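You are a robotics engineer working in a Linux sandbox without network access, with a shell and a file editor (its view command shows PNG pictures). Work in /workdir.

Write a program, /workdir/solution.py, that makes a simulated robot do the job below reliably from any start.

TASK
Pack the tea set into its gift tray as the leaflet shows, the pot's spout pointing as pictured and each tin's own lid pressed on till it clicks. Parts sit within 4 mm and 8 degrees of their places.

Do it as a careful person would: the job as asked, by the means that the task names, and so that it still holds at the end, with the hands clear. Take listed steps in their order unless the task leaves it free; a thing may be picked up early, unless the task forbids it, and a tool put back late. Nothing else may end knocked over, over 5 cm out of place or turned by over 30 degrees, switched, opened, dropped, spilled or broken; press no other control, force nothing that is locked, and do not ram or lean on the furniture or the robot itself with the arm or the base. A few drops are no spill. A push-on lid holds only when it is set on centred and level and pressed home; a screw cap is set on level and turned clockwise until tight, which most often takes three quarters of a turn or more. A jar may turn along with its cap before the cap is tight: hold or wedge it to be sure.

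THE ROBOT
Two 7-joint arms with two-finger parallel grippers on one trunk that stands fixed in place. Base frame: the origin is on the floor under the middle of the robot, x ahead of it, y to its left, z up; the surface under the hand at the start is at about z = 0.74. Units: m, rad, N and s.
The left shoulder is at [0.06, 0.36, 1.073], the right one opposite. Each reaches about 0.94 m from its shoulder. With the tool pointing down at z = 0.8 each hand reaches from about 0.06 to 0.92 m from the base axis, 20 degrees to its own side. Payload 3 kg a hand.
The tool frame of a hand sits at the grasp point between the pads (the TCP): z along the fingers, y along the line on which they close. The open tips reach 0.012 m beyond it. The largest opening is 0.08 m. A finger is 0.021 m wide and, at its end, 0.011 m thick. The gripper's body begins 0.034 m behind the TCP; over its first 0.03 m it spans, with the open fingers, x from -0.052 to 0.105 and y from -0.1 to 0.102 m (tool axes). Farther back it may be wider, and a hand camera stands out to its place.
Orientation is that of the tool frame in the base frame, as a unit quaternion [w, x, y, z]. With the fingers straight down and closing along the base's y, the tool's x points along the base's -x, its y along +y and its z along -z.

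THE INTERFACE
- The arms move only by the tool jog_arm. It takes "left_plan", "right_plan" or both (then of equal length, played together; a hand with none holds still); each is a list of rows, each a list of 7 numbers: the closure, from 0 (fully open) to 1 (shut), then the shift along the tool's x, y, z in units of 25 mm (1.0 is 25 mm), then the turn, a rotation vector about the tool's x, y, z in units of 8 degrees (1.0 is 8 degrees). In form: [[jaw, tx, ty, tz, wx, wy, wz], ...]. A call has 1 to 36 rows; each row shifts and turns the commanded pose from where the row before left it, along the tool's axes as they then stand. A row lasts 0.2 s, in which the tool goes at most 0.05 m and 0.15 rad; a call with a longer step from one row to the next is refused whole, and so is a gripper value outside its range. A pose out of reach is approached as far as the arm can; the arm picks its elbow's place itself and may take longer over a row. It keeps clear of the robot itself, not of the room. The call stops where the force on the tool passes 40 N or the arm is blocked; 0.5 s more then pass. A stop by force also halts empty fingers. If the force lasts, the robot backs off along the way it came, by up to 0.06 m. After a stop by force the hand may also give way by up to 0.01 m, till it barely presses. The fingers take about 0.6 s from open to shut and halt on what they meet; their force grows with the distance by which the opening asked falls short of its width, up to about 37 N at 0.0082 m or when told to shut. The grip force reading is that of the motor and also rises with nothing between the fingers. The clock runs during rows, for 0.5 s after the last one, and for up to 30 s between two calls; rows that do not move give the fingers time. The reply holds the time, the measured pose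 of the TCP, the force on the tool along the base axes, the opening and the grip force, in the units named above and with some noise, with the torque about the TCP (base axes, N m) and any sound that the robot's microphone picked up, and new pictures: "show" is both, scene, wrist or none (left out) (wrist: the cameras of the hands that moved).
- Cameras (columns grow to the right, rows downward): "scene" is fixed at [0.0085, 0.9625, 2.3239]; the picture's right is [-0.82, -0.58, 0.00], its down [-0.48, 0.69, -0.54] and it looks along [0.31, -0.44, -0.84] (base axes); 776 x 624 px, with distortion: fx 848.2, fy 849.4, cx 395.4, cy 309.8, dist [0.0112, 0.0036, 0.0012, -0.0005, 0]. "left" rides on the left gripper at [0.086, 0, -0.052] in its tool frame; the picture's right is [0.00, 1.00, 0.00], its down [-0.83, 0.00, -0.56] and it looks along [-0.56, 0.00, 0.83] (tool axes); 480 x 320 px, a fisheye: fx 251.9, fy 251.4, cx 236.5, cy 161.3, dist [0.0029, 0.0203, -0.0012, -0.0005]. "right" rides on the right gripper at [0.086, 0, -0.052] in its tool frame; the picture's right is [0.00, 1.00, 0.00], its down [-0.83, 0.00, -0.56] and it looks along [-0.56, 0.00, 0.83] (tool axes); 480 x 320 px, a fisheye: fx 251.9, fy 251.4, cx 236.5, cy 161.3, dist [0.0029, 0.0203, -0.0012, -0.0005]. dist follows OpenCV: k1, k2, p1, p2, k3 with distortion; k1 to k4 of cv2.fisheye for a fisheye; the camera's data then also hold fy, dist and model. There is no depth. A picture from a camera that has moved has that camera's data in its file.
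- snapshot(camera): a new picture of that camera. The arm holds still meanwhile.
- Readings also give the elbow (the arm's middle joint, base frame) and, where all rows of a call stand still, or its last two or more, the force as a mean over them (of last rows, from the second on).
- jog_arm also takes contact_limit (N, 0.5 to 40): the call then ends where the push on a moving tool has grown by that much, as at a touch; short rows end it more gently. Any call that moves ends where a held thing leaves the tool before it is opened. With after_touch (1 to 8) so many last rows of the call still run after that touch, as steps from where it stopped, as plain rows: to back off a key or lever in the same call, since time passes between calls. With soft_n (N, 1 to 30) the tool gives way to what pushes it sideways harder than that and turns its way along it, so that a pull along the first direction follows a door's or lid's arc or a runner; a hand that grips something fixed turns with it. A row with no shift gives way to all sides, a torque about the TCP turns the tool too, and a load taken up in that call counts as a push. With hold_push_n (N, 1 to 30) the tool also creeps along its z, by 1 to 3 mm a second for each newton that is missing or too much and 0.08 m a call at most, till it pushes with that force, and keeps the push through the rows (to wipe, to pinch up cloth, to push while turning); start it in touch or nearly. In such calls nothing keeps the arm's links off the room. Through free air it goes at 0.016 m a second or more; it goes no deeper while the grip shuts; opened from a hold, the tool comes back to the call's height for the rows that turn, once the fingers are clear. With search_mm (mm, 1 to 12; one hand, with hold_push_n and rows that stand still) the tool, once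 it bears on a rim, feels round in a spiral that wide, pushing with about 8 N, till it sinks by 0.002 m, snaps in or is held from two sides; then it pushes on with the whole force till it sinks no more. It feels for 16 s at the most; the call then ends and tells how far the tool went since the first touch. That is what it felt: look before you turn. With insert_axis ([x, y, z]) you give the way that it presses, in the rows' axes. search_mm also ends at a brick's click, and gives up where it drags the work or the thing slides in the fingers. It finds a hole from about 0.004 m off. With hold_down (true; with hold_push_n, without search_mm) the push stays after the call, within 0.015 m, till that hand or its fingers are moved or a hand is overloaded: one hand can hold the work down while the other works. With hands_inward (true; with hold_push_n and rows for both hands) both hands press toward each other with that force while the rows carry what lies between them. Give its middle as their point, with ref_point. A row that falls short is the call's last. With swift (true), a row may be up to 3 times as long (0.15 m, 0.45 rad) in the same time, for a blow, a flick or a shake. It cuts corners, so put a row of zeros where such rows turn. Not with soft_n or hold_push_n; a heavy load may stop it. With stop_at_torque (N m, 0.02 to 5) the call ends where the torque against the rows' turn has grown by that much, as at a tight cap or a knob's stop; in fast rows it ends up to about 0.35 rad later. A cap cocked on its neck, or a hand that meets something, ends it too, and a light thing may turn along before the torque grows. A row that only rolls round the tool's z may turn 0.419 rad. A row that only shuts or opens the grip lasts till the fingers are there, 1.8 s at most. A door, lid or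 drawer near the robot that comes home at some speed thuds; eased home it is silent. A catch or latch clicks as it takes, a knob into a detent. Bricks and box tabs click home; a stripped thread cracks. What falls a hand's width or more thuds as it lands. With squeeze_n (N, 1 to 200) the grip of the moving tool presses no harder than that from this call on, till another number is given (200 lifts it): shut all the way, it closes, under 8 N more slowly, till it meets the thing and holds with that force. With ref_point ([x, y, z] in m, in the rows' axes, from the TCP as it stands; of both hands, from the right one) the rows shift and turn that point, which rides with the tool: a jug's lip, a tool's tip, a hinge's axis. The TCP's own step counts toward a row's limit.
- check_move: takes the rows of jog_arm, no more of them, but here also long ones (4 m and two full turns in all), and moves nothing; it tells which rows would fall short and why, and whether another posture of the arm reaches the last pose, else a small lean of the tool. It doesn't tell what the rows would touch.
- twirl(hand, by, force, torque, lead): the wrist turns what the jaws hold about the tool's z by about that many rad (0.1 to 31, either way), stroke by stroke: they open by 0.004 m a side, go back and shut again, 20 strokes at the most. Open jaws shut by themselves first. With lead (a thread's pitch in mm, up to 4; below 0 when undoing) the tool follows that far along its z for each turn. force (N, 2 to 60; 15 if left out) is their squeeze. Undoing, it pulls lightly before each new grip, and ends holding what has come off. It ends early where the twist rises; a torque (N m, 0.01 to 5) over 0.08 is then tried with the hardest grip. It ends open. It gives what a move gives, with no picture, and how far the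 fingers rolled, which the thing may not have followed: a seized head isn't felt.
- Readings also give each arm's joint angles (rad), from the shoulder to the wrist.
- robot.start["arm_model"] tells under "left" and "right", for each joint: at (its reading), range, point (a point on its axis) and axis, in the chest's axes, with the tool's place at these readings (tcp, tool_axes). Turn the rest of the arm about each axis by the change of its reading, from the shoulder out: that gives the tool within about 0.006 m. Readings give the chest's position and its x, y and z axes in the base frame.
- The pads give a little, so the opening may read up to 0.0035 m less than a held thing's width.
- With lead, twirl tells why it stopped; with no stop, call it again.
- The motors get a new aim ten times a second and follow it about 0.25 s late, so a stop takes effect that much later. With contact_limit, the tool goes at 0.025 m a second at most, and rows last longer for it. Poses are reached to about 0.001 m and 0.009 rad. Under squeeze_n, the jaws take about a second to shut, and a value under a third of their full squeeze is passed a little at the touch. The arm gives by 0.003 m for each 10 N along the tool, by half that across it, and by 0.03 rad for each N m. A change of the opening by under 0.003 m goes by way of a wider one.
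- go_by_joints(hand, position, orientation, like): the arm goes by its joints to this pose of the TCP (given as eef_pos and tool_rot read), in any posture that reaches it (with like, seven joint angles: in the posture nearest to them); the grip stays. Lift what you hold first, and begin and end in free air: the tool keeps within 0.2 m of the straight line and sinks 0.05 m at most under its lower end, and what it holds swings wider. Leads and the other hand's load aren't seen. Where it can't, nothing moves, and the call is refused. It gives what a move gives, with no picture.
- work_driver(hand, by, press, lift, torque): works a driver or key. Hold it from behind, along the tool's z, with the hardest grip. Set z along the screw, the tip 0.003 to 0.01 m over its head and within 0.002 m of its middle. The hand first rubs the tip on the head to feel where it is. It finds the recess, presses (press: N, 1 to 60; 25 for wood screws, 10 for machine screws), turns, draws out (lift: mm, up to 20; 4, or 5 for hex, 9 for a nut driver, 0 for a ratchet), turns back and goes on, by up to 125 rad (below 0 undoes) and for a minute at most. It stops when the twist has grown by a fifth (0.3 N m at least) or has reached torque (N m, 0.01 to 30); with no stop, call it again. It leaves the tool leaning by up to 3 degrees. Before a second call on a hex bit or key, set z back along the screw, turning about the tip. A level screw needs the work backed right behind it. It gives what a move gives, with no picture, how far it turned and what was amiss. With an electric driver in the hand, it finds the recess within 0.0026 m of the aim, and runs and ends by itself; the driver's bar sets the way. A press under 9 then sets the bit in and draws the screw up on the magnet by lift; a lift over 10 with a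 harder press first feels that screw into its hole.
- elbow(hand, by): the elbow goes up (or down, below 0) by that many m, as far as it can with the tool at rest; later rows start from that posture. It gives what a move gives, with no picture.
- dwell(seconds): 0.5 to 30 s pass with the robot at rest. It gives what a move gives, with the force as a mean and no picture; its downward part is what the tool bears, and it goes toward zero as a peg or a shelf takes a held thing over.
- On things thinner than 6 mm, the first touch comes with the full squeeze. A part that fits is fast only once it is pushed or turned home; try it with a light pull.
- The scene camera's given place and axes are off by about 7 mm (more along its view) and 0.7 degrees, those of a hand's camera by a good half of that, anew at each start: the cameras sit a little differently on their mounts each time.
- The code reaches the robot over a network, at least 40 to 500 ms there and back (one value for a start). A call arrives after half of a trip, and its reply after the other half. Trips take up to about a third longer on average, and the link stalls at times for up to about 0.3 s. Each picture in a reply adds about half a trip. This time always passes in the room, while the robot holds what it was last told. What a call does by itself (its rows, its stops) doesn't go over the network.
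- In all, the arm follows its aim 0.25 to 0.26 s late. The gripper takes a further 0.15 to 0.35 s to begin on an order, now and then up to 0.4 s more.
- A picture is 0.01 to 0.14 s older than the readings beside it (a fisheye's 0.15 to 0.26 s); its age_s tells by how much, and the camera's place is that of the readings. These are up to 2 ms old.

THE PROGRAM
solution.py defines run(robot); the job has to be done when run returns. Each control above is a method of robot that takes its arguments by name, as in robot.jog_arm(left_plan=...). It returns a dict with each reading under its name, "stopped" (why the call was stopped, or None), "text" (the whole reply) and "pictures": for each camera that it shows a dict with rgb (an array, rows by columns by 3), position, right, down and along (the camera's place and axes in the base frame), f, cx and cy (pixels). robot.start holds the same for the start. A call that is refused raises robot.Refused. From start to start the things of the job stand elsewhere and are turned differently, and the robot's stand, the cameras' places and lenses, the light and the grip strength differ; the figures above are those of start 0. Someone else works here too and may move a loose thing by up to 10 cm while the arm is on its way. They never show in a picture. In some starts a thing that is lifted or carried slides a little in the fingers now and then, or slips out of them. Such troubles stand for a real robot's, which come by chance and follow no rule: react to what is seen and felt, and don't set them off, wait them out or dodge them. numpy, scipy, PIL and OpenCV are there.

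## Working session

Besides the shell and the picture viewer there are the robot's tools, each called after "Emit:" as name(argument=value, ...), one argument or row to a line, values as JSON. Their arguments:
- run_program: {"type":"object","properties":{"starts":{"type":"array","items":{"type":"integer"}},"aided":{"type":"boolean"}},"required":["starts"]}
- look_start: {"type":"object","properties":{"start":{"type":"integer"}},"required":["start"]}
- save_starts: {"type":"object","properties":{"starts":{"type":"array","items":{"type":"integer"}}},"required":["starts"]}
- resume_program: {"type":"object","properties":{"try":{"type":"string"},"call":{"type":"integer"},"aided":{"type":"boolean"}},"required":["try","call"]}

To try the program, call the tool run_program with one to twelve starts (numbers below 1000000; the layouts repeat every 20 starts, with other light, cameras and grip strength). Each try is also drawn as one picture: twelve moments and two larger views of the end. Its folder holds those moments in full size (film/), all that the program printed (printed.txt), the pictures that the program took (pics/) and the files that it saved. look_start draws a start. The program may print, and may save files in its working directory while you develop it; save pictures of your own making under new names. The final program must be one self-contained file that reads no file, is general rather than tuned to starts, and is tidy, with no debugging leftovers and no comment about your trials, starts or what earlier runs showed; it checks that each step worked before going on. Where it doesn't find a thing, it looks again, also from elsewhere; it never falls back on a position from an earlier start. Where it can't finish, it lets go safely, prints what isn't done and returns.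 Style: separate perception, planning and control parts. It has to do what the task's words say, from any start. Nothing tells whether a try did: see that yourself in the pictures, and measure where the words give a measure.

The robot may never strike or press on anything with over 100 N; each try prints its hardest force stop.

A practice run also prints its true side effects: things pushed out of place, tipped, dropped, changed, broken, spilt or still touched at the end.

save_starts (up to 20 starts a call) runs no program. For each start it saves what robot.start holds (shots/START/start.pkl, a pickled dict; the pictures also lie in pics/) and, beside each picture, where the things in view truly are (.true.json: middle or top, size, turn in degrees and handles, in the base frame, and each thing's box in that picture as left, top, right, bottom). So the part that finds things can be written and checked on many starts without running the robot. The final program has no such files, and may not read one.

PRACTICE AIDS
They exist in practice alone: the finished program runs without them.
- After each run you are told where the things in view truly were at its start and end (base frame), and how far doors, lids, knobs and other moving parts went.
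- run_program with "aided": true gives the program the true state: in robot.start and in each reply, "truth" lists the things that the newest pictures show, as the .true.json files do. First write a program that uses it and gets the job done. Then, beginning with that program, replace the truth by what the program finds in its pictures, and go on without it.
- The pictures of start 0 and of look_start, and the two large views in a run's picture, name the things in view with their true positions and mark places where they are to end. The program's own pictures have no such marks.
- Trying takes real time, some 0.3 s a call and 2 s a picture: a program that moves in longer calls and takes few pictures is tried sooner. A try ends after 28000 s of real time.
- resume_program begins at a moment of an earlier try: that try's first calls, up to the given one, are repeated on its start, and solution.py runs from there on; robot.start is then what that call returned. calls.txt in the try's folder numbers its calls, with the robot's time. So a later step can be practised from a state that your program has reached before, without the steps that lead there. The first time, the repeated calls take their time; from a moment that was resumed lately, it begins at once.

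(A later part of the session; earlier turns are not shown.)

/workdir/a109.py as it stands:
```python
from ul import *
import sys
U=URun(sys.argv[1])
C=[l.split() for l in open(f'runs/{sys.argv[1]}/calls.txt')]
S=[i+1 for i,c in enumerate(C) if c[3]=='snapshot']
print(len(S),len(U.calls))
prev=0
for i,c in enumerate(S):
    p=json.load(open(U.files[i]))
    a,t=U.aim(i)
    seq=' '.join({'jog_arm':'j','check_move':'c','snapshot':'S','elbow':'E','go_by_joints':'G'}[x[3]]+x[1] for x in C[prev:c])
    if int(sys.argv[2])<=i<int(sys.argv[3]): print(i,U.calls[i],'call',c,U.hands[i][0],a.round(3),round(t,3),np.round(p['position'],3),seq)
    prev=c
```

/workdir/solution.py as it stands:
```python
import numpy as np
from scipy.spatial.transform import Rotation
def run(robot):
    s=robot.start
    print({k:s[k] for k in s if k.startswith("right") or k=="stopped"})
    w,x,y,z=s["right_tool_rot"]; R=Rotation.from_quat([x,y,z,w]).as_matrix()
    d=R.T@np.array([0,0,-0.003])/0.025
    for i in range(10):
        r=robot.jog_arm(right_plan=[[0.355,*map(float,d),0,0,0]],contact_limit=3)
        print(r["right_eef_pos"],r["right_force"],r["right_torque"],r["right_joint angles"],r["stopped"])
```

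View /workdir/runs/024_start718/film.png

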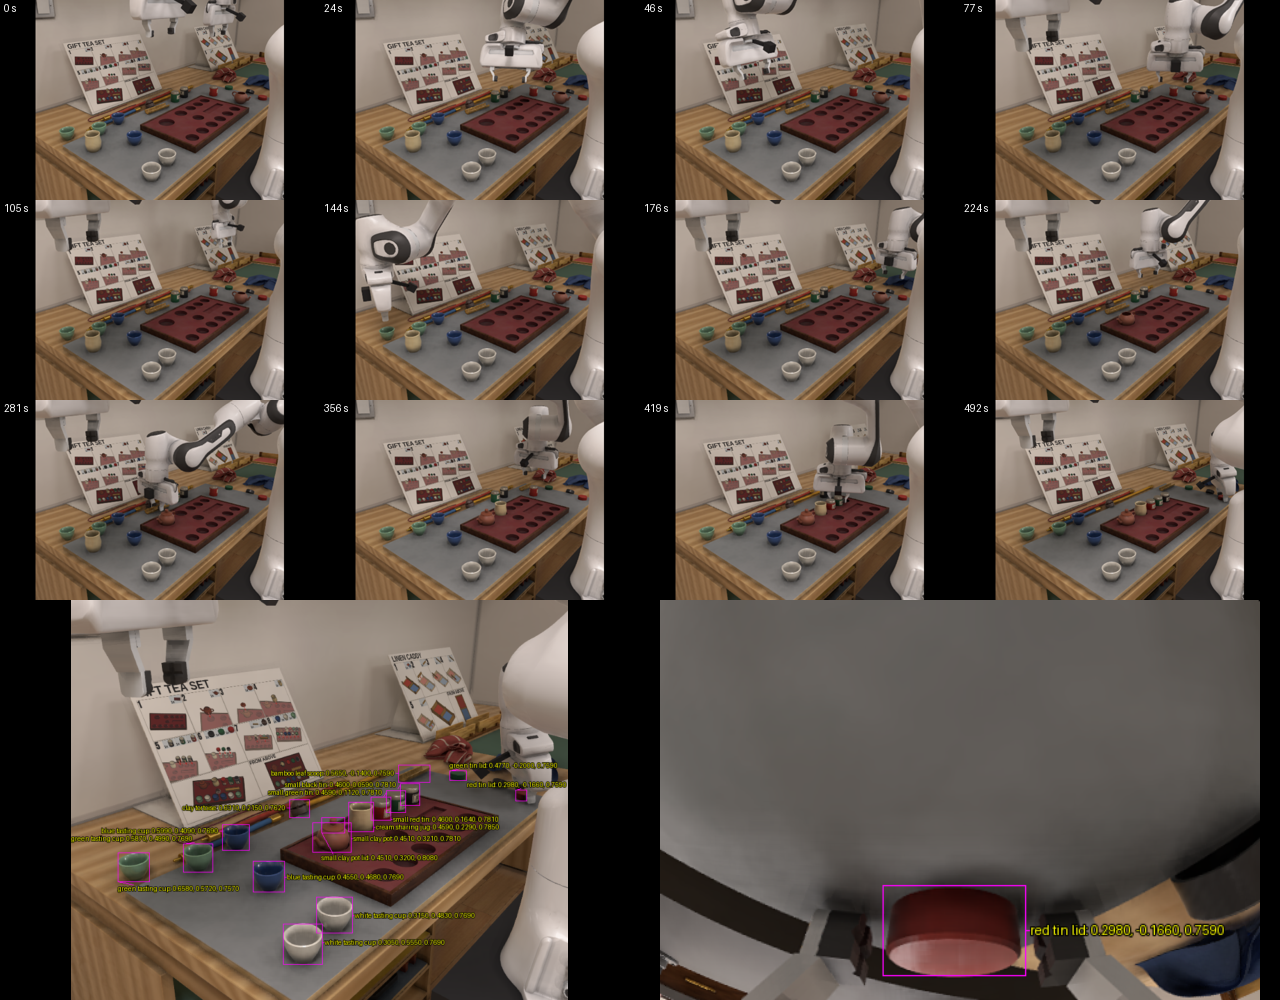

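```bash
cd /workdir && cp final_v2.py solution.py && cat src/52_room.py src/55_moves.py
```

```text
# ======================================================================================
# Planning: room for the hand
# ======================================================================================

def skin(boxes, spacing):
    """Points all over the surfaces of boxes."""
    points = []
    for low, high in boxes:
        axes = [np.linspace(a, b, 1 + int(np.ceil((b - a) / spacing))) for a, b in zip(low, high)]
        grid = np.stack(np.meshgrid(*axes), -1).reshape(-1, 3)
        points.append(grid[(np.isclose(grid, low) | np.isclose(grid, high)).any(1)])
    return np.concatenate(points).astype(np.float32)


PALM_SKIN = np.r_[skin(PALM_BOXES[[0, 3, 4]], 12 * MM), skin(PALM_BOXES[1:3], 18 * MM)]
FINGER_SKIN = skin(finger_boxes(0), 5.5 * MM)
FINGER_SIDES = np.repeat([1, -1], len(FINGER_SKIN) // 2)[:, None] * np.float32([0, 0.5, 0])


def hand_points(tools, openings):
    """Points on the fingers and on the rest of the hand, for each of a number of tool poses."""
    tools = np.asarray(tools, np.float32)
    fingers = FINGER_SKIN + np.float32(openings).reshape(-1, 1, 1) * FINGER_SIDES
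    return [points @ tools[:, :3, :3].transpose(0, 2, 1) + tools[:, None, :3, 3] for points in (fingers, PALM_SKIN)]


class Terrain:
    """The heights of the ground and of all that stands on it, widened by each of a few margins."""

    MARGINS = (2, 4, 6, 10, 20)  # mm

    def __init__(self, scene, solids):
        self.plan = scene.plan
        heights = (scene.ground(self.plan.xy) + scene.clutter()).astype(np.float32)
        for solid in solids:
            points = apply(solid.pose, solid.shape.points)
            np.maximum.at(heights, self.plan.index(points), points[:, 2])
        self.heights = {}
        for margin in self.MARGINS:
            size = 1 + 2 * round(margin * MM / self.plan.cell)
            self.heights[margin] = cv2.dilate(heights, cv2.getStructuringElement(cv2.MORPH_ELLIPSE, (size, size)))

    def headroom(self, points, margin):
        """The least height of each set of points over whatever lies within the margin of them."""
        return (points[..., 2] - self.heights[margin][self.plan.index(points)]).min(-1)

    def room(self, tools, openings):
        """For each tool pose, the widest margin (mm) that the fingers keep to their sides; 0 if the hand touches."""
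        room = np.zeros(len(tools))
        for first in range(0, len(tools), 500):
            batch = slice(first, first + 500)
            fingers, palm = hand_points(tools[batch], openings[batch])
            for margin, palm_margin in ((2, 4), (4, 6), (6, 6), (10, 6)):
                clear = (self.headroom(fingers, margin) > MM) & (self.headroom(palm, palm_margin) > 3 * MM)
                room[batch][clear] = margin
        return room

    def rise(self, tools, opening, load=None, margin=20, clearance=12 * MM):
        """How far each tool pose must rise for the hand, and the points that it holds, to pass over everything."""
        points = hand_points(tools, opening)
        if load is not None:
            points.append(np.array([apply(tool, load) for tool in tools]))
        return clearance - np.min([self.headroom(group, margin) for group in points], axis=0)

    def route(self, body, start, goal, opening, load=None):
        """The legs of a way from start to goal: straight up, across above everything, and straight down."""
        way = np.array([start, *body.glide(start, goal, fine=True)])
        cruise = (way[:, 2, 3] + self.rise(way, opening, load)).max()
        first, last = (shifted(pose, UP * max(cruise - pose[2, 3], 0)) for pose in (start, goal))
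        return [first], body.glide(first, last), [goal]


# ======================================================================================
# Planning: moves
# ======================================================================================

MOST_LEAN, PRESSING_LEAN = 62, 25  # degrees of the fingers from straight down: at all, and to press a lid on
MOST_ROLL = 13  # degrees of the closing line from level
FINGER_GAP = 3 * MM  # the least by which each open finger stands off a part
HALF_FINGER = 11.5 * MM
TIPS, FINGER_LENGTH = 12.5 * MM, 43.5 * MM  # how far the fingers reach beyond the TCP, and beyond the palm
HAND_CORNERS = corners_of(np.r_[PALM_BOXES, finger_boxes(0)]).reshape(-1, 3)


@dataclass
class Move:
    """One hand takes a part and sets it down at the target pose."""
    part: Part
    hand: str
    held: np.ndarray  # the part's pose in the tool frame
    width: float
    gaps: tuple  # how far each finger stands off, when taking and when leaving
    target: np.ndarray
    final: bool  # whether the target is the part's place in the tray

    @property
    def snaps(self):
        """Whether the move is to end with the click of a lid."""
        return self.final and self.part.clicks


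@dataclass
class Drag:
    """One hand dips its fingertips into the scoop's trough and draws it sideways."""
    part: Part
    hand: str
    tool: np.ndarray  # the tool's pose in the part's frame
    shift: np.ndarray

    WIDTH = 30 * MM  # between the fingers


def slant_costs(ups, most_lean=MOST_LEAN):
    """For upward directions in tool axes: a cost for the hand's lean and its closing line's; infinite past bounds."""
    lean = np.degrees(np.arccos(np.clip(-ups[..., 2], -1, 1)))
    roll = np.degrees(np.arcsin(np.clip(abs(ups[..., 1]), 0, 1)))
    return np.where((lean < most_lean) & (roll < MOST_ROLL), lean / 12 + roll / 3, np.inf)


def room_costs(room):
    return np.where(room > 0, np.interp(room, (2, 4, 6, 10), (3, 1.2, 0.5, 0)), np.inf)


def reach_costs(body, tools):
    """A cost that grows as a joint nears its limit, at the poses or on the way down to them."""
    spare = body.solve(np.r_[tools, pose_of(position=0.06 * UP) @ tools]).reshape(2, -1).min(0)
    return np.where(spare > 0.04, np.interp(spare, (0.04, 0.15, 0.4), (4, 1.5, 0)), np.inf)


def repeat_costs(tools, failed):
    """A cost for each likeness to a tool pose that has failed."""
    return sum(1.5 * np.exp(-((tools - pose)[:, :3] ** 2 @ (3, 3, 3, 1000)).sum(1)) for pose in failed)


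def grasp_attitudes(shape, pose):
    """Tool axes, in the shape's frame, that close across its axis, and those that close along it."""
    tilted = tilt_of(pose) > 3
    level = heading_of(np.cross(UP, pose[2, :3])) % 10 if tilted else 0
    headings = (0, 180) if shape.long else np.arange(0, 360, 10) + level
    pitches = np.arange(-180, 180, 5) if tilted else (0, -10, 10, -20, 20, -30, 30, 45)
    across = Rotation.from_euler("ZY", list(itertools.product(headings, pitches)), degrees=True).as_matrix() @ DOWN
    ends = list(itertools.product(headings, (-90, 90)))
    along = Rotation.from_euler("ZX", ends, degrees=True).as_matrix() @ DOWN
    return [rotations[np.isfinite(slant_costs(pose[2, :3] @ rotations))] for rotations in (across, along)]


def widest_passed(x, y, past, ups):
    """How far aside the points lie that the fingers pass on their way straight down, for each of some grasps.

    The points are in tool axes, with 'past' telling how far the tips end beyond them; 'ups' is the upright.
    """
    x_first, y_first = x + past * (ups[:, :1] / ups[:, 2:]), y + past * (ups[:, 1:2] / ups[:, 2:])
    passed = (past > 0) & (np.minimum(x, x_first) < HALF_FINGER) & (np.maximum(x, x_first) > -HALF_FINGER)
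    return (np.maximum(abs(y), abs(y_first)) * passed).max(1)


def in_tool_axes(points, rotations):
    """The points' x, y and z for each of some attitudes of the tool."""
    return np.moveaxis(points.astype(np.float32) @ rotations.astype(np.float32), -1, 0)


def firm_grasps(shape, pose):
    """The grasps that suit a shape at that pose: tool poses in the shape's frame, their widths and their costs."""
    across, along = grasp_attitudes(shape, pose)
    kinds = [(across, *grip) for grip in shape.grips] + [(along, shape.height / 2, 5 * MM)] * shape.is_tin
    tools, widths, costs = [], [], []
    for rank, (rotations, height, depth) in enumerate(kinds):
        x, y, z = in_tool_axes(shape.cloud - height * UP, rotations)
        past = TIPS - depth - z
        swept = (abs(x) < HALF_FINGER) & (past > 0)
        bearing = swept & (abs(x) < 6 * MM) & (abs(z) < 4 * MM)
        near, far = (y * swept).max(1), (-y * swept).max(1)
        good = ((np.maximum(near, far) < (abs(y) * bearing).max(1) + 1.5 * MM) & (abs(near - far) < 1.5 * MM)
                & (past.max(1) < FINGER_LENGTH) & (near + far < OPENING - 4 * FINGER_GAP)
                & (widest_passed(x, y, past, pose[2, :3] @ rotations) < near + 5 * MM))
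        tools += [pose_of(rotation, height * UP - depth * rotation[:, 2]) for rotation in rotations[good]]
        widths.append((near + far)[good])
        costs.append(rank + abs(rotations[good, 2, 0]))
    return np.reshape(tools, (-1, 4, 4)), np.concatenate(widths), np.concatenate(costs)


def first_touch(x, y, past):
    """Where a pad closing from +y meets points: its y, the touch's x and 'past', and the steepness of the flank."""
    reach = np.where((abs(x) < HALF_FINGER) & (past > 0), y, -1)
    side = reach.max(1)
    touched = reach > side[:, None] - 0.7 * MM
    flank = np.where((abs(x) < HALF_FINGER + 5 * MM) & (past > -5 * MM), y, -1).max(1) - side
    return side, np.c_[(x * touched).sum(1), (past * touched).sum(1)] / touched.sum(1)[:, None], flank / (5 * MM)


def pinches(shape, pose):
    """Grasps from all round above that hold by friction alone, for a part that lies too awkwardly for a firm one."""
    headings = heading_of(pose[:3, 0]) + (np.array([0, 180]) if shape.long else np.arange(0, 360, 12))
    angles = list(itertools.product(headings, range(-60, 61, 12), (0, -10, 10)))
    rotations = pose[:3, :3].T @ Rotation.from_euler("ZYX", angles, degrees=True).as_matrix() @ DOWN
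    rotations = rotations[np.isfinite(slant_costs(pose[2, :3] @ rotations))]
    across, y, z = in_tool_axes(shape.cloud - shape.centre, rotations)
    tools, widths, costs = [], [], []
    asides = (0, -15, 15, -30, 30) if shape.long else (0, -7, 7)
    for aside, depth in MM * np.array(list(itertools.product(asides, (3, 8, 14)))):
        x, past = across - aside, TIPS - depth - z
        (near, one, steep), (far, other, also_steep) = first_touch(x, y, past), first_touch(x, -y, past)
        width, middle = near + far, (near - far) / 2
        slope = np.max([steep, also_steep, np.linalg.norm(one - other, axis=1) / np.maximum(width, MM)], axis=0)
        good = ((slope < 0.45) & (np.maximum(one, other)[:, 1] < 19 * MM) & (past.max(1) < FINGER_LENGTH)
                & (width > 9 * MM) & (width < OPENING - 4 * FINGER_GAP)
                & (widest_passed(x, y - middle[:, None], past, pose[2, :3] @ rotations) < width / 2 + 5 * MM))
        tools += [pose_of(rotation, shape.centre + rotation @ (aside, offset, -depth))
                  for rotation, offset in zip(rotations[good], middle[good])]
        widths.append(width[good])
        costs.append(10 * slope[good] + (abs(aside) + depth) / (5 * MM))
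    return np.reshape(tools, (-1, 4, 4)), np.concatenate(widths), np.concatenate(costs)


def hooks(side):
    """Tool poses in the scoop's frame that lean to one side of it, with the lower edges of the tips in its trough."""
    rotations = [turn("x", -18 * side) @ attitude(heading) for heading in (90, -90)]
    edges = [rotation @ (-np.sign(rotation[2, 0]) * HALF_FINGER, 0, TIPS) for rotation in rotations]
    return np.array([pose_of(rotation, MM * np.array([0, 6.5 * side, 6]) - edge)
                     for rotation, edge in zip(rotations, edges)])


def stances_of(part, all_round):
    """The rotations in which to set a part down, with their costs: upright, or at least more nearly so.

    From a slight lean a part rights itself. It leans the way it does now, or any way if 'all_round'.
    """
    tilt = tilt_of(part.pose)
    slight = [lean for lean in (12, 24, 36) if lean < 0.8 * part.shape.tipping]
    steep = [lean for lean in (60, 90, 100) if 35 < tilt - lean < 2 * MOST_LEAN - 10]
    axes = [unit(np.cross(UP, part.pose[2, :3]))] if 1 < tilt < 170 else radial(np.arange(0, 360, 60))
    if all_round:
        leans = [*itertools.product(radial(np.arange(0, 360, 30)), slight), *itertools.product(axes, steep)]
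    else:
        leans = itertools.product(axes, [lean for lean in slight if 35 < tilt - lean < 2 * MOST_LEAN] + steep)
    return [(np.eye(3), 0)] + [(turn(axis, -lean), lean / (2.5 if all_round else 5)) for axis, lean in leans]


def distinct(poses):
    """The indices of the different poses, and for each pose its number among those."""
    keys = poses[:, :3].round(4).reshape(-1, 12) @ np.sqrt(np.arange(2, 14))
    return np.unique(keys.round(9), return_index=True, return_inverse=True)[1:]


class Planner:
    """Chooses the next move: straight into the tray if it can, else by way of a free spot on the board."""

    def __init__(self, scene, bodies):
        self.scene, self.bodies = scene, bodies
        self.hand = None  # the one that is out over the table
        self.carried = None  # the move whose part is in that hand
        self.failed = {hand: [] for hand in bodies}  # tool poses of moves that came to nothing

    def takes(self, part, terrain, grasps_of=firm_grasps):
        """The grasps for which there is room and reach where the part lies, with their widths, costs and margins."""
        if self.carried:
            return [np.array([value]) for value in (inverse(self.carried.held), self.carried.width, 0, 2)]
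        grasps, widths, costs = grasps_of(part.shape, part.pose)
        sag = (part.cloud[:, 2] - self.scene.ground(part.cloud)).min()
        sag = 0 if self.scene.on_tray(part) else np.clip(sag, -3 * MM, 3 * MM)
        tools = shifted(part.pose, -sag * UP) @ grasps
        room = terrain.room(tools, widths + 2 * FINGER_GAP)
        costs = costs + slant_costs(tools[:, 2, :3]) + room_costs(room)
        usable = room > 0
        if usable.any():
            usable[usable] = np.any([np.isfinite(reach_costs(body, tools[usable])) for body in self.bodies.values()], 0)
        return [values[usable] for values in (grasps, widths, costs, room)]

    def pairings(self, part, grasps, costs, targets, penalties, final):
        """Indices of targets and of grasps that keep the hand above the board, and their costs; the cheapest first."""
        levels, which = np.unique(targets[:, 2].round(6), axis=0, return_inverse=True)
        rows = levels @ grasps
        slants = slant_costs(rows[..., :3], PRESSING_LEAN if final and part.clicks else MOST_LEAN)
        lowest = np.min([rows @ np.r_[corner, 1] for corner in HAND_CORNERS], axis=0)
        slants[lowest < self.scene.board_top + MM] = np.inf
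        least = np.full(len(levels), np.inf)
        np.minimum.at(least, which, penalties)
        best = (costs[:, None] + slants + least).min(1)
        kept = np.argsort(best)[:min(np.isfinite(best).sum(), 3_000_000 // len(targets))]
        fronts = grasps[kept, :3, 0]
        facings = (fronts @ part.pose[:3, :3].T)[..., None] * fronts[:, None]
        alike = targets[:, :3, :3].reshape(-1, 9) @ facings.reshape(-1, 9).T  # 1 if the hand need not turn
        pairs = (costs[kept] + slants[kept].T)[which] + penalties[:, None] + 0.2 * (1 - alike)
        order = np.flatnonzero(np.isfinite(pairs))
        order = order[np.argsort(pairs.flat[order])[:30000]]
        target, grasp = np.unravel_index(order, pairs.shape)
        return target, kept[grasp], pairs.flat[order]

    def best_move(self, part, targets, penalties, final, grasps_of=firm_grasps):
        """The cheapest pairing of a grasp and a target for which there is room and reach at both ends."""
        terrain = Terrain(self.scene, self.scene.known(but=[part]))
        grasps, widths, costs, rooms = self.takes(part, terrain, grasps_of)
        if not len(grasps) or not len(targets):
            return None
        pairings = self.pairings(part, grasps, costs, targets, penalties, final)
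        for first in range(0, len(pairings[0]), 3000):
            target, grasp, total = (values[first:first + 3000] for values in pairings)
            leaving = targets[target] @ grasps[grasp]
            index, back = distinct(leaving)
            room = terrain.room(leaving[index], widths[grasp][index] + 2 * FINGER_GAP)[back]
            total = total + room_costs(room)
            fitting = np.argsort(total)[:(room > 0).sum()]
            for group in np.split(fitting, [300]):
                hand, best = self.best_reach(part.pose @ grasps[grasp[group]], leaving[group], total[group])
                if hand:
                    k = group[best]
                    gaps = [FINGER_GAP + (margin - 2) * MM / 2 for margin in (rooms[grasp[k]], room[k])]
                    held, width = inverse(grasps[grasp[k]]), widths[grasp[k]]
                    return Move(part, hand, held, width, gaps, targets[target[k]], final)
        return None

    def best_reach(self, taking, leaving, costs):
        """The hand and the index of the pair of tool poses that cost least with reach counted in, or Nones."""
        best, least = (None, None), np.inf
        if len(costs):
            tools = np.r_[taking, leaving]
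            index, back = distinct(tools)
            for hand in [self.hand] if self.carried else HANDS:
                extra = reach_costs(self.bodies[hand], tools[index]) + repeat_costs(tools[index], self.failed[hand])
                total = costs + extra[back].reshape(2, -1).sum(0) + 0.8 * (hand != self.hand)
                if total.min() < least:
                    best, least = (hand, total.argmin()), total.min()
        return best

    def into_tray(self, part):
        goal = self.scene.goal(part)
        if any(overlapping(Solid(part.shape, goal), other) for other in self.scene.known(but=[part, part.base])):
            return None
        targets = np.array([spun(goal, angle) for angle in range(0, 360, part.shape.period or 10)])
        return self.best_move(part, targets, np.zeros(len(targets)), final=True)

    def free_spots(self, part, terrain, shun):
        """Places on the board that have room, and that a hand which can pack the part reaches; with their costs."""
        scene, plan = self.scene, self.scene.plan
        heights = terrain.heights[2]
        level = abs(heights - scene.board_top) < MM
        inset, clear = (cv2.distanceTransform(mask.astype(np.uint8), cv2.DIST_L2, 3) * plan.cell
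                        for mask in (level, heights < scene.board_top + MM))
        goal = scene.goal(part)[:3, 3]
        costs = 50 * np.clip(0.08 - clear, 0, None) + 3 * np.linalg.norm(plan.xy - goal[:2], axis=-1)
        costs[inset < part.shape.cloud[:, 1].max() + 12 * MM] = np.inf
        for point in shun:
            costs += 60 * np.clip(0.12 - np.linalg.norm(plan.xy - point[:2], axis=-1), 0, None)
        packers = [body for body in self.bodies.values() if body.reaches(goal + 0.03 * UP, (0, 15, 30))]
        spots = []
        while len(spots) < 20 and np.isfinite(costs.min()):
            cost, spot = costs.min(), np.r_[plan.xy.reshape(-1, 2)[costs.argmin()], scene.board_top]
            costs[np.linalg.norm(plan.xy - spot[:2], axis=-1) < 0.035] = np.inf
            if any(body.reaches(spot + 0.03 * UP) for body in packers):
                spots.append((spot, cost))
        return spots

    def onto_board(self, part, shun=()):
        """A move that leaves a part at a free spot: more nearly upright if it can, else as it lies."""
        options = [(firm_grasps, stances_of(part, False), shun), (pinches, stances_of(part, True), shun)]
        if tilt_of(part.pose) > 30:
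            as_it_lies = [(part.pose[:3, :3], 0)], [*shun, part.middle]
            options += [(firm_grasps, *as_it_lies), (pinches, *as_it_lies)]
        return next(filter(None, (self.to_free_spot(part, *option) for option in options)), None)

    def to_free_spot(self, part, grasps_of, stances, shun):
        scene, shape = self.scene, part.shape
        terrain = Terrain(scene, scene.known(but=[part]))
        wanted = heading_of(scene.goal(part)[:3, 0])
        spare = 4 * MM if self.carried else 0  # the fingers may reach past a part that has slid in them
        spots, targets, penalties = self.free_spots(part, terrain, shun), [], []
        for (stance, penalty), angle in itertools.product(stances, range(-180, 180, 20)):
            rotation = turn("z", wanted + angle) @ stance
            points = (shape.cloud - shape.centre) @ rotation.T
            for spot, cost in spots:
                if abs(terrain.heights[10][scene.plan.index(spot + points[:150])] - scene.board_top).max() < MM:
                    targets.append(placed(shape, rotation, spot + (spare - points[:, 2].min()) * UP))
                    penalties.append(cost + penalty + abs(wrapped(angle, shape.period or 1)) / 90)
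        return self.best_move(part, np.array(targets), np.array(penalties), False, grasps_of)

    def drag_clear(self, part):
        """The shortest drag after which there is room to grip the scoop, for when it lies close along something."""
        terrain = Terrain(self.scene, self.scene.known(but=[part]))
        for distance, side in itertools.product((25 * MM, 40 * MM, 55 * MM), (1, -1)):
            shift = side * distance * unit(part.pose[:3, 1] * (1, 1, 0))
            moved, tools = Solid(part.shape, shifted(part.pose, shift)), hooks(side)
            under = terrain.heights[2][self.scene.plan.index(np.r_[moved.cloud, moved.cloud - shift / 2])]
            if abs(under - part.pose[2, 3]).max() < 3 * MM and len(self.takes(moved, terrain, pinches)[0]):
                ends = part.pose @ tools, moved.pose @ tools
                costs = sum(room_costs(terrain.room(poses, np.full(len(poses), Drag.WIDTH))) for poses in ends)
                hand, best = self.best_reach(*ends, costs)
                if hand:
                    return Drag(part, hand, tools[best], shift)
        return None

    def hemmed_in_by(self, part):
        """A part beside the tray that could hardly be taken once this one is packed, if there is one."""
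        packed = [other for other in self.scene.known(but=[part]) if not self.scene.astray(other)]
        goal = self.scene.goal(part)
        for other in self.scene.around(goal[:3, 3], [part, *packed], 0.16):
            coming = Solid(part.shape, shifted(goal, 8 * MM * unit(other.middle - goal[:3, 3]) + 3 * MM * UP))
            before, after = Terrain(self.scene, packed), Terrain(self.scene, [*packed, coming])
            if not len(self.takes(other, after)[0]) and len(self.takes(other, before)[0]):
                return other
        return None

    def next_move(self, part):
        """The move that brings a part nearer to being packed, which may be to clear another out of its way."""
        scene = self.scene
        places = scene.goal(part)[:3, 3], part.middle
        later = self.hemmed_in_by(part)
        move = later and self.onto_board(later, shun=[places[0], later.middle]) or self.into_tray(part)
        neighbours = [other for place in places for other in scene.around(place, [part], 0.11) if scene.astray(other)]
        neighbours.sort(key=lambda other: min(np.linalg.norm(other.middle - place) for place in places))
        upright = tilt_of(part.pose) < 10
        if move is None and not any(scene.on_tray(other) for other in neighbours):
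            move = self.onto_board(part, shun=[part.middle] if upright else [])
        if not upright:  # it may be wedged against a packed part
            neighbours += [other for other in scene.around(part.middle, [part], 0.045) if not scene.covered(other)]
        for other in neighbours:
            move = move or self.onto_board(other, shun=places)
        return move or (self.drag_clear(part) if part.shape.long and upright else None)
```

```bash
cd /workdir && cat src/25_set.py; grep -n "def with_labels" -A42 src/35_fit.py; grep -n "def with_features" -A40 src/35_fit.py
```

```text
# ======================================================================================
# Perception: the parts of the tea set, in mm
# ======================================================================================

TIN_RADIUS, NECK_RADIUS = 18.6, 17.0  # mm
LABEL_SPAN = 41  # degrees to either side of the tin's y axis


def tin_shape(colour, closed=False):
    """A coloured can with a bare neck and two opposite labels, which have the colour of the neck."""
    neck = [(colour, [(NECK_RADIUS, 35.6)]), ("steel", [(NECK_RADIUS, 43.6), (16.4, 44.6), (0, 44.6)])]
    lid = [(colour, [(TIN_RADIUS, 36), (18.7, 49.2), (17.7, 50.1), (0, 50.2)])]
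    body = lathe((colour, [(0, 0), (17.9, 0), (TIN_RADIUS, 0.7), (TIN_RADIUS, 35.4)]), *(lid if closed else neck))
    x, y, z = np.moveaxis(body.points, -1, 0)
    body.materials[(abs(y) > abs(x) * 1.1) & (z > 13) & (z < 32)] = "steel"
    ring = radial(np.arange(0, 360, 5))
    sides = np.repeat(radial(np.array([90, 90, 270, 270]) + LABEL_SPAN * np.array([-1, 1, -1, 1])), 7, axis=0)
    away = np.cross(UP, sides) * np.repeat([-1, 1, -1, 1], 7)[:, None]
    seams = [Seam(TIN_RADIUS * sides + np.tile(np.linspace(15, 30, 7), 4)[:, None] * UP, sides, away, "steel")]
    if not closed:
        seams.append(Seam(NECK_RADIUS * ring + 35.6 * UP, ring + UP, np.tile(UP, (len(ring), 1)), colour))
    return Shape([body], grips=[(28, 5), (31, 0), (28, 8), (14, 7)], period=180, seams=seams, is_tin=True)


def tin_lid_shape(colour):
    body = lathe((colour, [(0, 12.5), (17.3, 12.5), (17.3, 0), (18.5, 0), (18.7, 13), (17.7, 13.9), (0, 14)]))
    return Shape([body], grips=[(8, 7), (9, 9), (5, 8), (3, 9)])


def cup_shape(colour):
    outside = [(0, 0), (11.3, 0), (12.4, 3), (15.8, 7), (19.1, 13.2), (20.4, 17.5), (22, 26.5), (23.5, 31.6)]
    inside = [(23.5, 33), (20.9, 33.6), (20.1, 31.9), (18.2, 22.4), (16.7, 13.2), (11.1, 6.1), (0, 4.6)]
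    return Shape([lathe((colour, outside + inside))], grips=[(30, 1), (27, 5), (22, 6)])


def pot_shape():
    outside = [(0, 0), (16.6, 0), (21.2, 5.1), (25.3, 12.1), (27.6, 20.2), (26.9, 29.3), (23.4, 37.1), (17.1, 42.9)]
    body = lathe(("clay", [*outside, (15.6, 42.9)]), ("hollow", [(15.6, 40.5), (25.3, 24.3), (14.2, 3), (0, 3)]))
    spout = tube("clay", [(27.3, 20.4, 4.9), (37.2, 26.7, 4.5), (41.1, 34.4, 3.7), (47, 40.9, 2.9)], 180)
    handle = tube("clay", [(25.3, 34.9, 2.5), (35.4, 34.8, 2.5), (43.1, 32.4, 2.5), (45.1, 26.8, 2.5), (42, 22.2, 2.5),
                           (35.4, 19.3, 2.5), (27.3, 17.7, 2.5)])
    return Shape([body, spout, handle], grips=[(24, 4)], period=360)


def pot_lid_shape():
    body = lathe(("clay", [(0, 0), (12.4, 0), (13.4, 1), (13.4, 7.1), (19.2, 7.1), (19.3, 8.8), (13, 11.3), (5.2, 13.8),
                           (5.3, 17.3), (5.8, 22.8), (3.7, 23.9), (0, 25.2)]))
    return Shape([body], grips=[(19, 9), (21, 9), (8, 8)])


def jug_shape():
    outside = [(0, 0), (16.3, 0), (18.9, 5.1), (21.8, 13.2), (23.2, 23.3), (21.7, 33.4), (20.2, 42.5), (21.4, 51.3)]
    inside = [(20.8, 52.3), (18.9, 52.3), (18.3, 51.3), (18, 44.5), (20.3, 22.3), (13.2, 4), (0, 3)]
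    body = with_lip(lathe(("cream", outside + inside), sides=72), start=42.5, stretch=0.205, width=17)
    return Shape([body], grips=[(26, 5), (32, 4)], period=360)


def tortoise_shape():
    plinth = [(0, 0), (18.5, 0), (18.5, 13.8), (9.2, 13.8)]
    body = lathe(("brown", [*plinth, (9.2, 17.7), (13.9, 17.7), (13.7, 21), (11.1, 26), (7.3, 30), (0, 32)]))
    head = tube("brown", [(11.2, 19.3, 4.8), (18.2, 24.5, 2.8)], -90)
    legs = [tube("brown", [(10.2, 19.3, 3.1), (15.5, 14.7, 3.1)], heading) for heading in range(45, 360, 90)]
    ring = radial(np.arange(0, 360, 7.5))
    brink = Seam(18.5 * ring + 13.8 * UP, ring, np.tile(UP, (len(ring), 1)), "brown")
    return Shape([body, head], grips=[(20.5, 8), (21, 9), (8, 8)], period=360, seams=[brink], trim=legs)


def scoop_shape():
    half = [(4.3, 0), (9.9, 3.7), (12.1, 8.4), (13, 13.2), (10.2, 13.2), (9.4, 8.4), (7.6, 4.7), (3, 2.6)]
    body = channel("bamboo", [(0, 0), *half, *[(-y, z) for y, z in reversed(half)], (0, 0)], 109)
    return Shape([body], grips=[(12, 7.6), (6, 8)], period=180)
215:def with_labels(shape, pose, views, others):
216-    """The pose of a tin drawn towards the spin that its labels show; any other shape's pose as it is."""
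217-    degrees, clarity = label_spin(pose, views, others) if shape.is_tin else (0, 0)
218-    return spun(pose, degrees * np.interp(clarity, (0.1, 0.5), (0, 1)) * np.interp(abs(degrees), (4, 8), (0.6, 1)))
219-
220-
221-def with_features(shape, pose, views, others, trust=6):
222-    """The pose turned about its own axis to where the views show the labels, or the spout, the lip or the head.
223-
224-    A turn's merit is by how many the contour's points on an edge outnumber the rest; 'trust' favours the given spin.
225-    """
226-    if not shape.shows_spin or shape.long:
227-        return with_labels(shape, pose, views, others)
228-    angles = np.arange(-180, 180, 5)
229-    merits = trust * np.exp(-0.5 * (angles / 12) ** 2)
230-    for (i, angle), view in itertools.product(enumerate(angles), views):
231-        merits[i] += (2 * Contour(shape, spun(pose, angle), view, 1.6 * MM, others, most=9999).matches() - 1).sum()
232-    aside = wrapped(angles - angles[merits.argmax()])
233-    weights = np.exp((merits - merits.max()) / 5) * (abs(aside) < 12)
234-    return spun(pose, angles[merits.argmax()] + np.average(aside, weights=weights))
235-
236-
237-def attitudes(shape, stance):
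238-    """Rotations from which to start fitting a part that is 'upright', 'leaning' or 'lying'."""
239-    if shape.long:
240-        rolls = {"upright": (0,), "leaning": (-25, 25), "lying": (-65, 65, 180)}[stance]
241-        return [turn("z", heading) @ turn("x", roll) for heading in range(0, 180, 15) for roll in rolls]
242-    rings = {"upright": [(0, 1)], "leaning": [(10, 3), (28, 6)], "lying": [(55, 10), (90, 12), (125, 8), (180, 1)]}
243-    return [turn(radial(np.array(360 * i / count)), tilt) for tilt, count in rings[stance] for i in range(count)]
244-
245-
246-def resolve(shape, place, views, floor, stance, others, footing):
247-    """The best pose of a part that rests near a place in that stance, as a Solid with its score."""
248-    def fitted(pose, reaches, prior):
249-        pose = fit_shape(shape, pose, views, reaches, prior, others)
250-        credit = footing(apply(pose, shape.cloud)) * np.interp(tilt_of(pose), (140, 170), (1, 0.75))
251-        return Solid(shape, pose, credit * agreement(shape, pose, views, others))
252-
253-    shifts, tilt = (30, 30, 4), 0.1 if stance == "upright" else 30
254-    trials = []
255-    for rotation in attitudes(shape, stance):
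256-        middle = np.r_[place[:2], floor - ((shape.cloud - shape.centre) @ rotation[2]).min()]
257-        trials.append(slide(shape, placed(shape, rotation, middle), views[:3]))
221:def with_features(shape, pose, views, others, trust=6):
222-    """The pose turned about its own axis to where the views show the labels, or the spout, the lip or the head.
223-
224-    A turn's merit is by how many the contour's points on an edge outnumber the rest; 'trust' favours the given spin.
225-    """
226-    if not shape.shows_spin or shape.long:
227-        return with_labels(shape, pose, views, others)
228-    angles = np.arange(-180, 180, 5)
229-    merits = trust * np.exp(-0.5 * (angles / 12) ** 2)
230-    for (i, angle), view in itertools.product(enumerate(angles), views):
231-        merits[i] += (2 * Contour(shape, spun(pose, angle), view, 1.6 * MM, others, most=9999).matches() - 1).sum()
232-    aside = wrapped(angles - angles[merits.argmax()])
233-    weights = np.exp((merits - merits.max()) / 5) * (abs(aside) < 12)
234-    return spun(pose, angles[merits.argmax()] + np.average(aside, weights=weights))
235-
236-
237-def attitudes(shape, stance):
238-    """Rotations from which to start fitting a part that is 'upright', 'leaning' or 'lying'."""
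239-    if shape.long:
240-        rolls = {"upright": (0,), "leaning": (-25, 25), "lying": (-65, 65, 180)}[stance]
241-        return [turn("z", heading) @ turn("x", roll) for heading in range(0, 180, 15) for roll in rolls]
242-    rings = {"upright": [(0, 1)], "leaning": [(10, 3), (28, 6)], "lying": [(55, 10), (90, 12), (125, 8), (180, 1)]}
243-    return [turn(radial(np.array(360 * i / count)), tilt) for tilt, count in rings[stance] for i in range(count)]
244-
245-
246-def resolve(shape, place, views, floor, stance, others, footing):
247-    """The best pose of a part that rests near a place in that stance, as a Solid with its score."""
248-    def fitted(pose, reaches, prior):
249-        pose = fit_shape(shape, pose, views, reaches, prior, others)
250-        credit = footing(apply(pose, shape.cloud)) * np.interp(tilt_of(pose), (140, 170), (1, 0.75))
251-        return Solid(shape, pose, credit * agreement(shape, pose, views, others))
252-
253-    shifts, tilt = (30, 30, 4), 0.1 if stance == "upright" else 30
254-    trials = []
255-    for rotation in attitudes(shape, stance):
256-        middle = np.r_[place[:2], floor - ((shape.cloud - shape.centre) @ rotation[2]).min()]
257-        trials.append(slide(shape, placed(shape, rotation, middle), views[:3]))
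258-    trials.sort(key=lambda trial: -trial[1])
259-    starts = [pose for pose, merit in trials[:1 if stance == "upright" else 9] if merit > 0.12]
260-    fits = [fitted(pose, (6, 4, 3, 2), spread(shifts, (tilt, tilt, 60))) for pose in starts]
261-    poses = [with_features(shape, fit.pose, views, others, trust=0)
```

```bash
cd /workdir && cat > solution.py <<'E'
import numpy as np
from scipy.spatial.transform import Rotation
def run(robot):
    s=robot.start
    w,x,y,z=s["right_tool_rot"]; R=Rotation.from_quat([x,y,z,w]).as_matrix()
    def go(dz,n,**k):
        d=R.T@np.array([0,0,dz])/0.025
        r=robot.jog_arm(right_plan=[[0.355,*map(float,d),0,0,0]]*n,**k)
        print(dz,n,r["right_eef_pos"],r["right_force"],r["stopped"])
    go(-.003,8,contact_limit=3)
    for k in range(6):
        go(-.0012,8,contact_limit=3)
        go(.001+.0002*k,3)
    go(.01,3)
E
grep -n "def label_spin" -B2 -A36 src/35_fit.py; python a109.py 023_start712 0 400 | awk '{print $1,$2,$5,$6,$7,$8,$9}' | sed -n '55,200p' | grep -n "0.4[4-8] *-0.0" 
```

```text
193-
194-
195:def label_spin(pose, views, others):
196-    """By how many degrees a tin's pale labels are turned from where the pose has them, and how clearly they show."""
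197-    ring = radial(np.arange(360))
198-    points = apply(pose, MM * (TIN_RADIUS * ring + np.arange(17, 29, 2)[:, None, None] * UP))
199-    rising, filling = np.zeros(360), np.zeros(360)
200-    for view in views:
201-        pixels = view.project(points)
202-        facing = (unit(view.eye - points) @ pose[:3, :3] * ring).sum(-1)
203-        seen = view.sees(pixels) & ~hidden(points.reshape(-1, 3), view.eye, others).reshape(facing.shape)
204-        weight = ndimage.minimum_filter1d(np.interp(facing, (0.15, 0.45), (0, 1)) * seen, 10, mode="wrap")
205-        pale = ndimage.uniform_filter1d(sample(view.balanced, pixels).min(-1), 8, mode="wrap")
206-        palest = ndimage.maximum_filter1d(pale, 32, mode="wrap") + 0.1
207-        rising += (weight * (np.roll(pale, -4, 1) - np.roll(pale, 4, 1)) / palest).mean(0)
208-        filling += (weight * (pale - np.average(pale, weights=weight + 1e-9)) / palest).mean(0)
209-    rising, filling = (values[:180] + values[180:] for values in (rising, filling))
210-    edges = np.roll(rising, LABEL_SPAN - 90) - np.roll(rising, -LABEL_SPAN - 90)
211-    best = np.argmax(edges + np.roll(ndimage.uniform_filter1d(filling, 2 * LABEL_SPAN, mode="wrap"), 90))
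212-    return wrapped(best, 180), max(edges[best], 0)
213-
214-
215-def with_labels(shape, pose, views, others):
216-    """The pose of a tin drawn towards the spin that its labels show; any other shape's pose as it is."""
217-    degrees, clarity = label_spin(pose, views, others) if shape.is_tin else (0, 0)
218-    return spun(pose, degrees * np.interp(clarity, (0.1, 0.5), (0, 1)) * np.interp(abs(degrees), (4, 8), (0.6, 1)))
219-
220-
221-def with_features(shape, pose, views, others, trust=6):
222-    """The pose turned about its own axis to where the views show the labels, or the spout, the lip or the head.
223-
224-    A turn's merit is by how many the contour's points on an edge outnumber the rest; 'trust' favours the given spin.
225-    """
226-    if not shape.shows_spin or shape.long:
227-        return with_labels(shape, pose, views, others)
228-    angles = np.arange(-180, 180, 5)
229-    merits = trust * np.exp(-0.5 * (angles / 12) ** 2)
230-    for (i, angle), view in itertools.product(enumerate(angles), views):
231-        merits[i] += (2 * Contour(shape, spun(pose, angle), view, 1.6 * MM, others, most=9999).matches() - 1).sum()
50:102 483 l [ 0.46 -0.04] 0.15
51:103 489 l [ 0.46 -0.05] 0.171
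```

Emit:
resume_program(
  try="023_start718",
  call=279,
)

```text
start 718: the program ran to its end; ended at 512 s after 14 calls; force stops 5, the hardest at 40 N; side effects: none; picture: runs/026_start718/film.png
truly, at the start (base frame, m): green tasting cup middle [0.587, 0.499, 0.769], turned 129.0 degrees; white tasting cup middle [0.305, 0.555, 0.769], turned -134.0 degrees; blue tasting cup middle [0.455, 0.468, 0.769], turned 158.0 degrees; blue tasting cup middle [0.599, 0.409, 0.769], turned 93.0 degrees; white tasting cup middle [0.315, 0.483, 0.769], turned -90.0 degrees; green tasting cup middle [0.658, 0.572, 0.757], turned -11.0 degrees; small clay pot middle [0.354, -0.061, 0.774], turned -15.0 degrees; small clay pot lid middle [0.611, -0.028, 0.764], turned 76.0 degrees; cream sharing jug middle [0.523, 0.567, 0.778], turned 180.0 degrees; small red tin middle [0.49, -0.069, 0.774], turned -64.0 degrees; small green tin middle [0.579, 0.106, 0.774], turned -81.0 degrees; small black tin middle [0.582, 0.036, 0.774], turned 177.0 degrees; bamboo leaf scoop middle [0.571, 0.231, 0.759], turned -96.0 degrees; clay tortoise middle [0.631, 0.215, 0.762], turned -2.0 degrees; red tin lid middle [0.298, -0.166, 0.759], turned 156.0 degrees; green tin lid middle [0.477, -0.2, 0.759], turned -6.0 degrees
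truly, at the end (base frame, m): green tasting cup middle [0.587, 0.499, 0.769], turned 129.0 degrees; white tasting cup middle [0.305, 0.555, 0.769], turned -134.0 degrees; blue tasting cup middle [0.455, 0.468, 0.769], turned 158.0 degrees; blue tasting cup middle [0.599, 0.409, 0.769], turned 93.0 degrees; white tasting cup middle [0.315, 0.483, 0.769], turned -90.0 degrees; green tasting cup middle [0.658, 0.572, 0.757], turned -11.0 degrees; small clay pot middle [0.451, 0.321, 0.781], turned -90.0 degrees; small clay pot lid middle [0.451, 0.32, 0.808], turned 76.0 degrees; cream sharing jug middle [0.459, 0.229, 0.785], turned -92.0 degrees; small red tin middle [0.46, 0.164, 0.781], turned -89.0 degrees; small green tin middle [0.459, 0.112, 0.781], turned -93.0 degrees; small black tin middle [0.46, 0.059, 0.781], turned 90.0 degrees; bamboo leaf scoop middle [0.565, -0.14, 0.759], turned -90.0 degrees; clay tortoise middle [0.631, 0.215, 0.762], turned -2.0 degrees; red tin lid middle [0.298, -0.166, 0.759], turned 156.0 degrees; green tin lid middle [0.477, -0.2, 0.759], turned -6.0 degrees
-0.003 8 [0.2991, -0.1631, 0.7701] [0.3, -0.2, 0.2] None
-0.0012 8 [0.2994, -0.1635, 0.7658] [0.4, -0.3, -1.2] stopped in row 6 (right hand): the force on the tool passed its limit at 40 N (the readings are from after the stop); the commanded pose is now the measured one
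0.001 3 [0.2989, -0.1635, 0.7681] [-1.2, -0.1, -0.2] None
-0.0012 8 [0.2993, -0.1633, 0.7658] [-1.0, 0.3, 0.1] stopped in row 5 (right hand): the force on the tool changed by as much as was asked; the commanded pose now lies on the row's line, as far along as the tool got
0.0012000000000000001 3 [0.2988, -0.1631, 0.7696] [-0.8, 0.0, 0.5] None
-0.0012 8 [0.2992, -0.1633, 0.7656] [-0.6, 0.4, 0.7] stopped in row 5 (right hand): the force on the tool passed its limit at 40 N (the readings are from after the stop); the commanded pose is now the measured one
0.0014 3 [0.2988, -0.1632, 0.7697] [0.1, 0.0, -0.2] None
-0.0012 8 [0.2996, -0.1635, 0.7656] [-0.7, -0.8, -1.1] stopped in row 6 (right hand): the force on the tool passed its limit at 40 N (the readings are from after the stop); the commanded pose is now the measured one
0.0016 3 [0.2991, -0.1632, 0.7702] [1.1, -0.2, -0.5] None
-0.0012 8 [0.2997, -0.1634, 0.7655] [0.0, -1.0, 0.0] stopped in row 6 (right hand): the force on the tool passed its limit at 40 N (the readings are from after the stop); the commanded pose is now the measured one
0.0018 3 [0.2993, -0.1634, 0.7718] [-0.2, 0.1, -0.3] None
-0.0012 8 [0.2992, -0.1631, 0.7657] [-0.5, -0.6, 0.0] stopped in row 7 (right hand): the force on the tool passed its limit at 40 N (the readings are from after the stop); the commanded pose is now the measured one
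0.002 3 [0.2991, -0.1633, 0.7718] [0.6, -1.4, -0.1] None
0.01 3 [0.2999, -0.1639, 0.8017] [0.8, -0.9, 0.5] None
```

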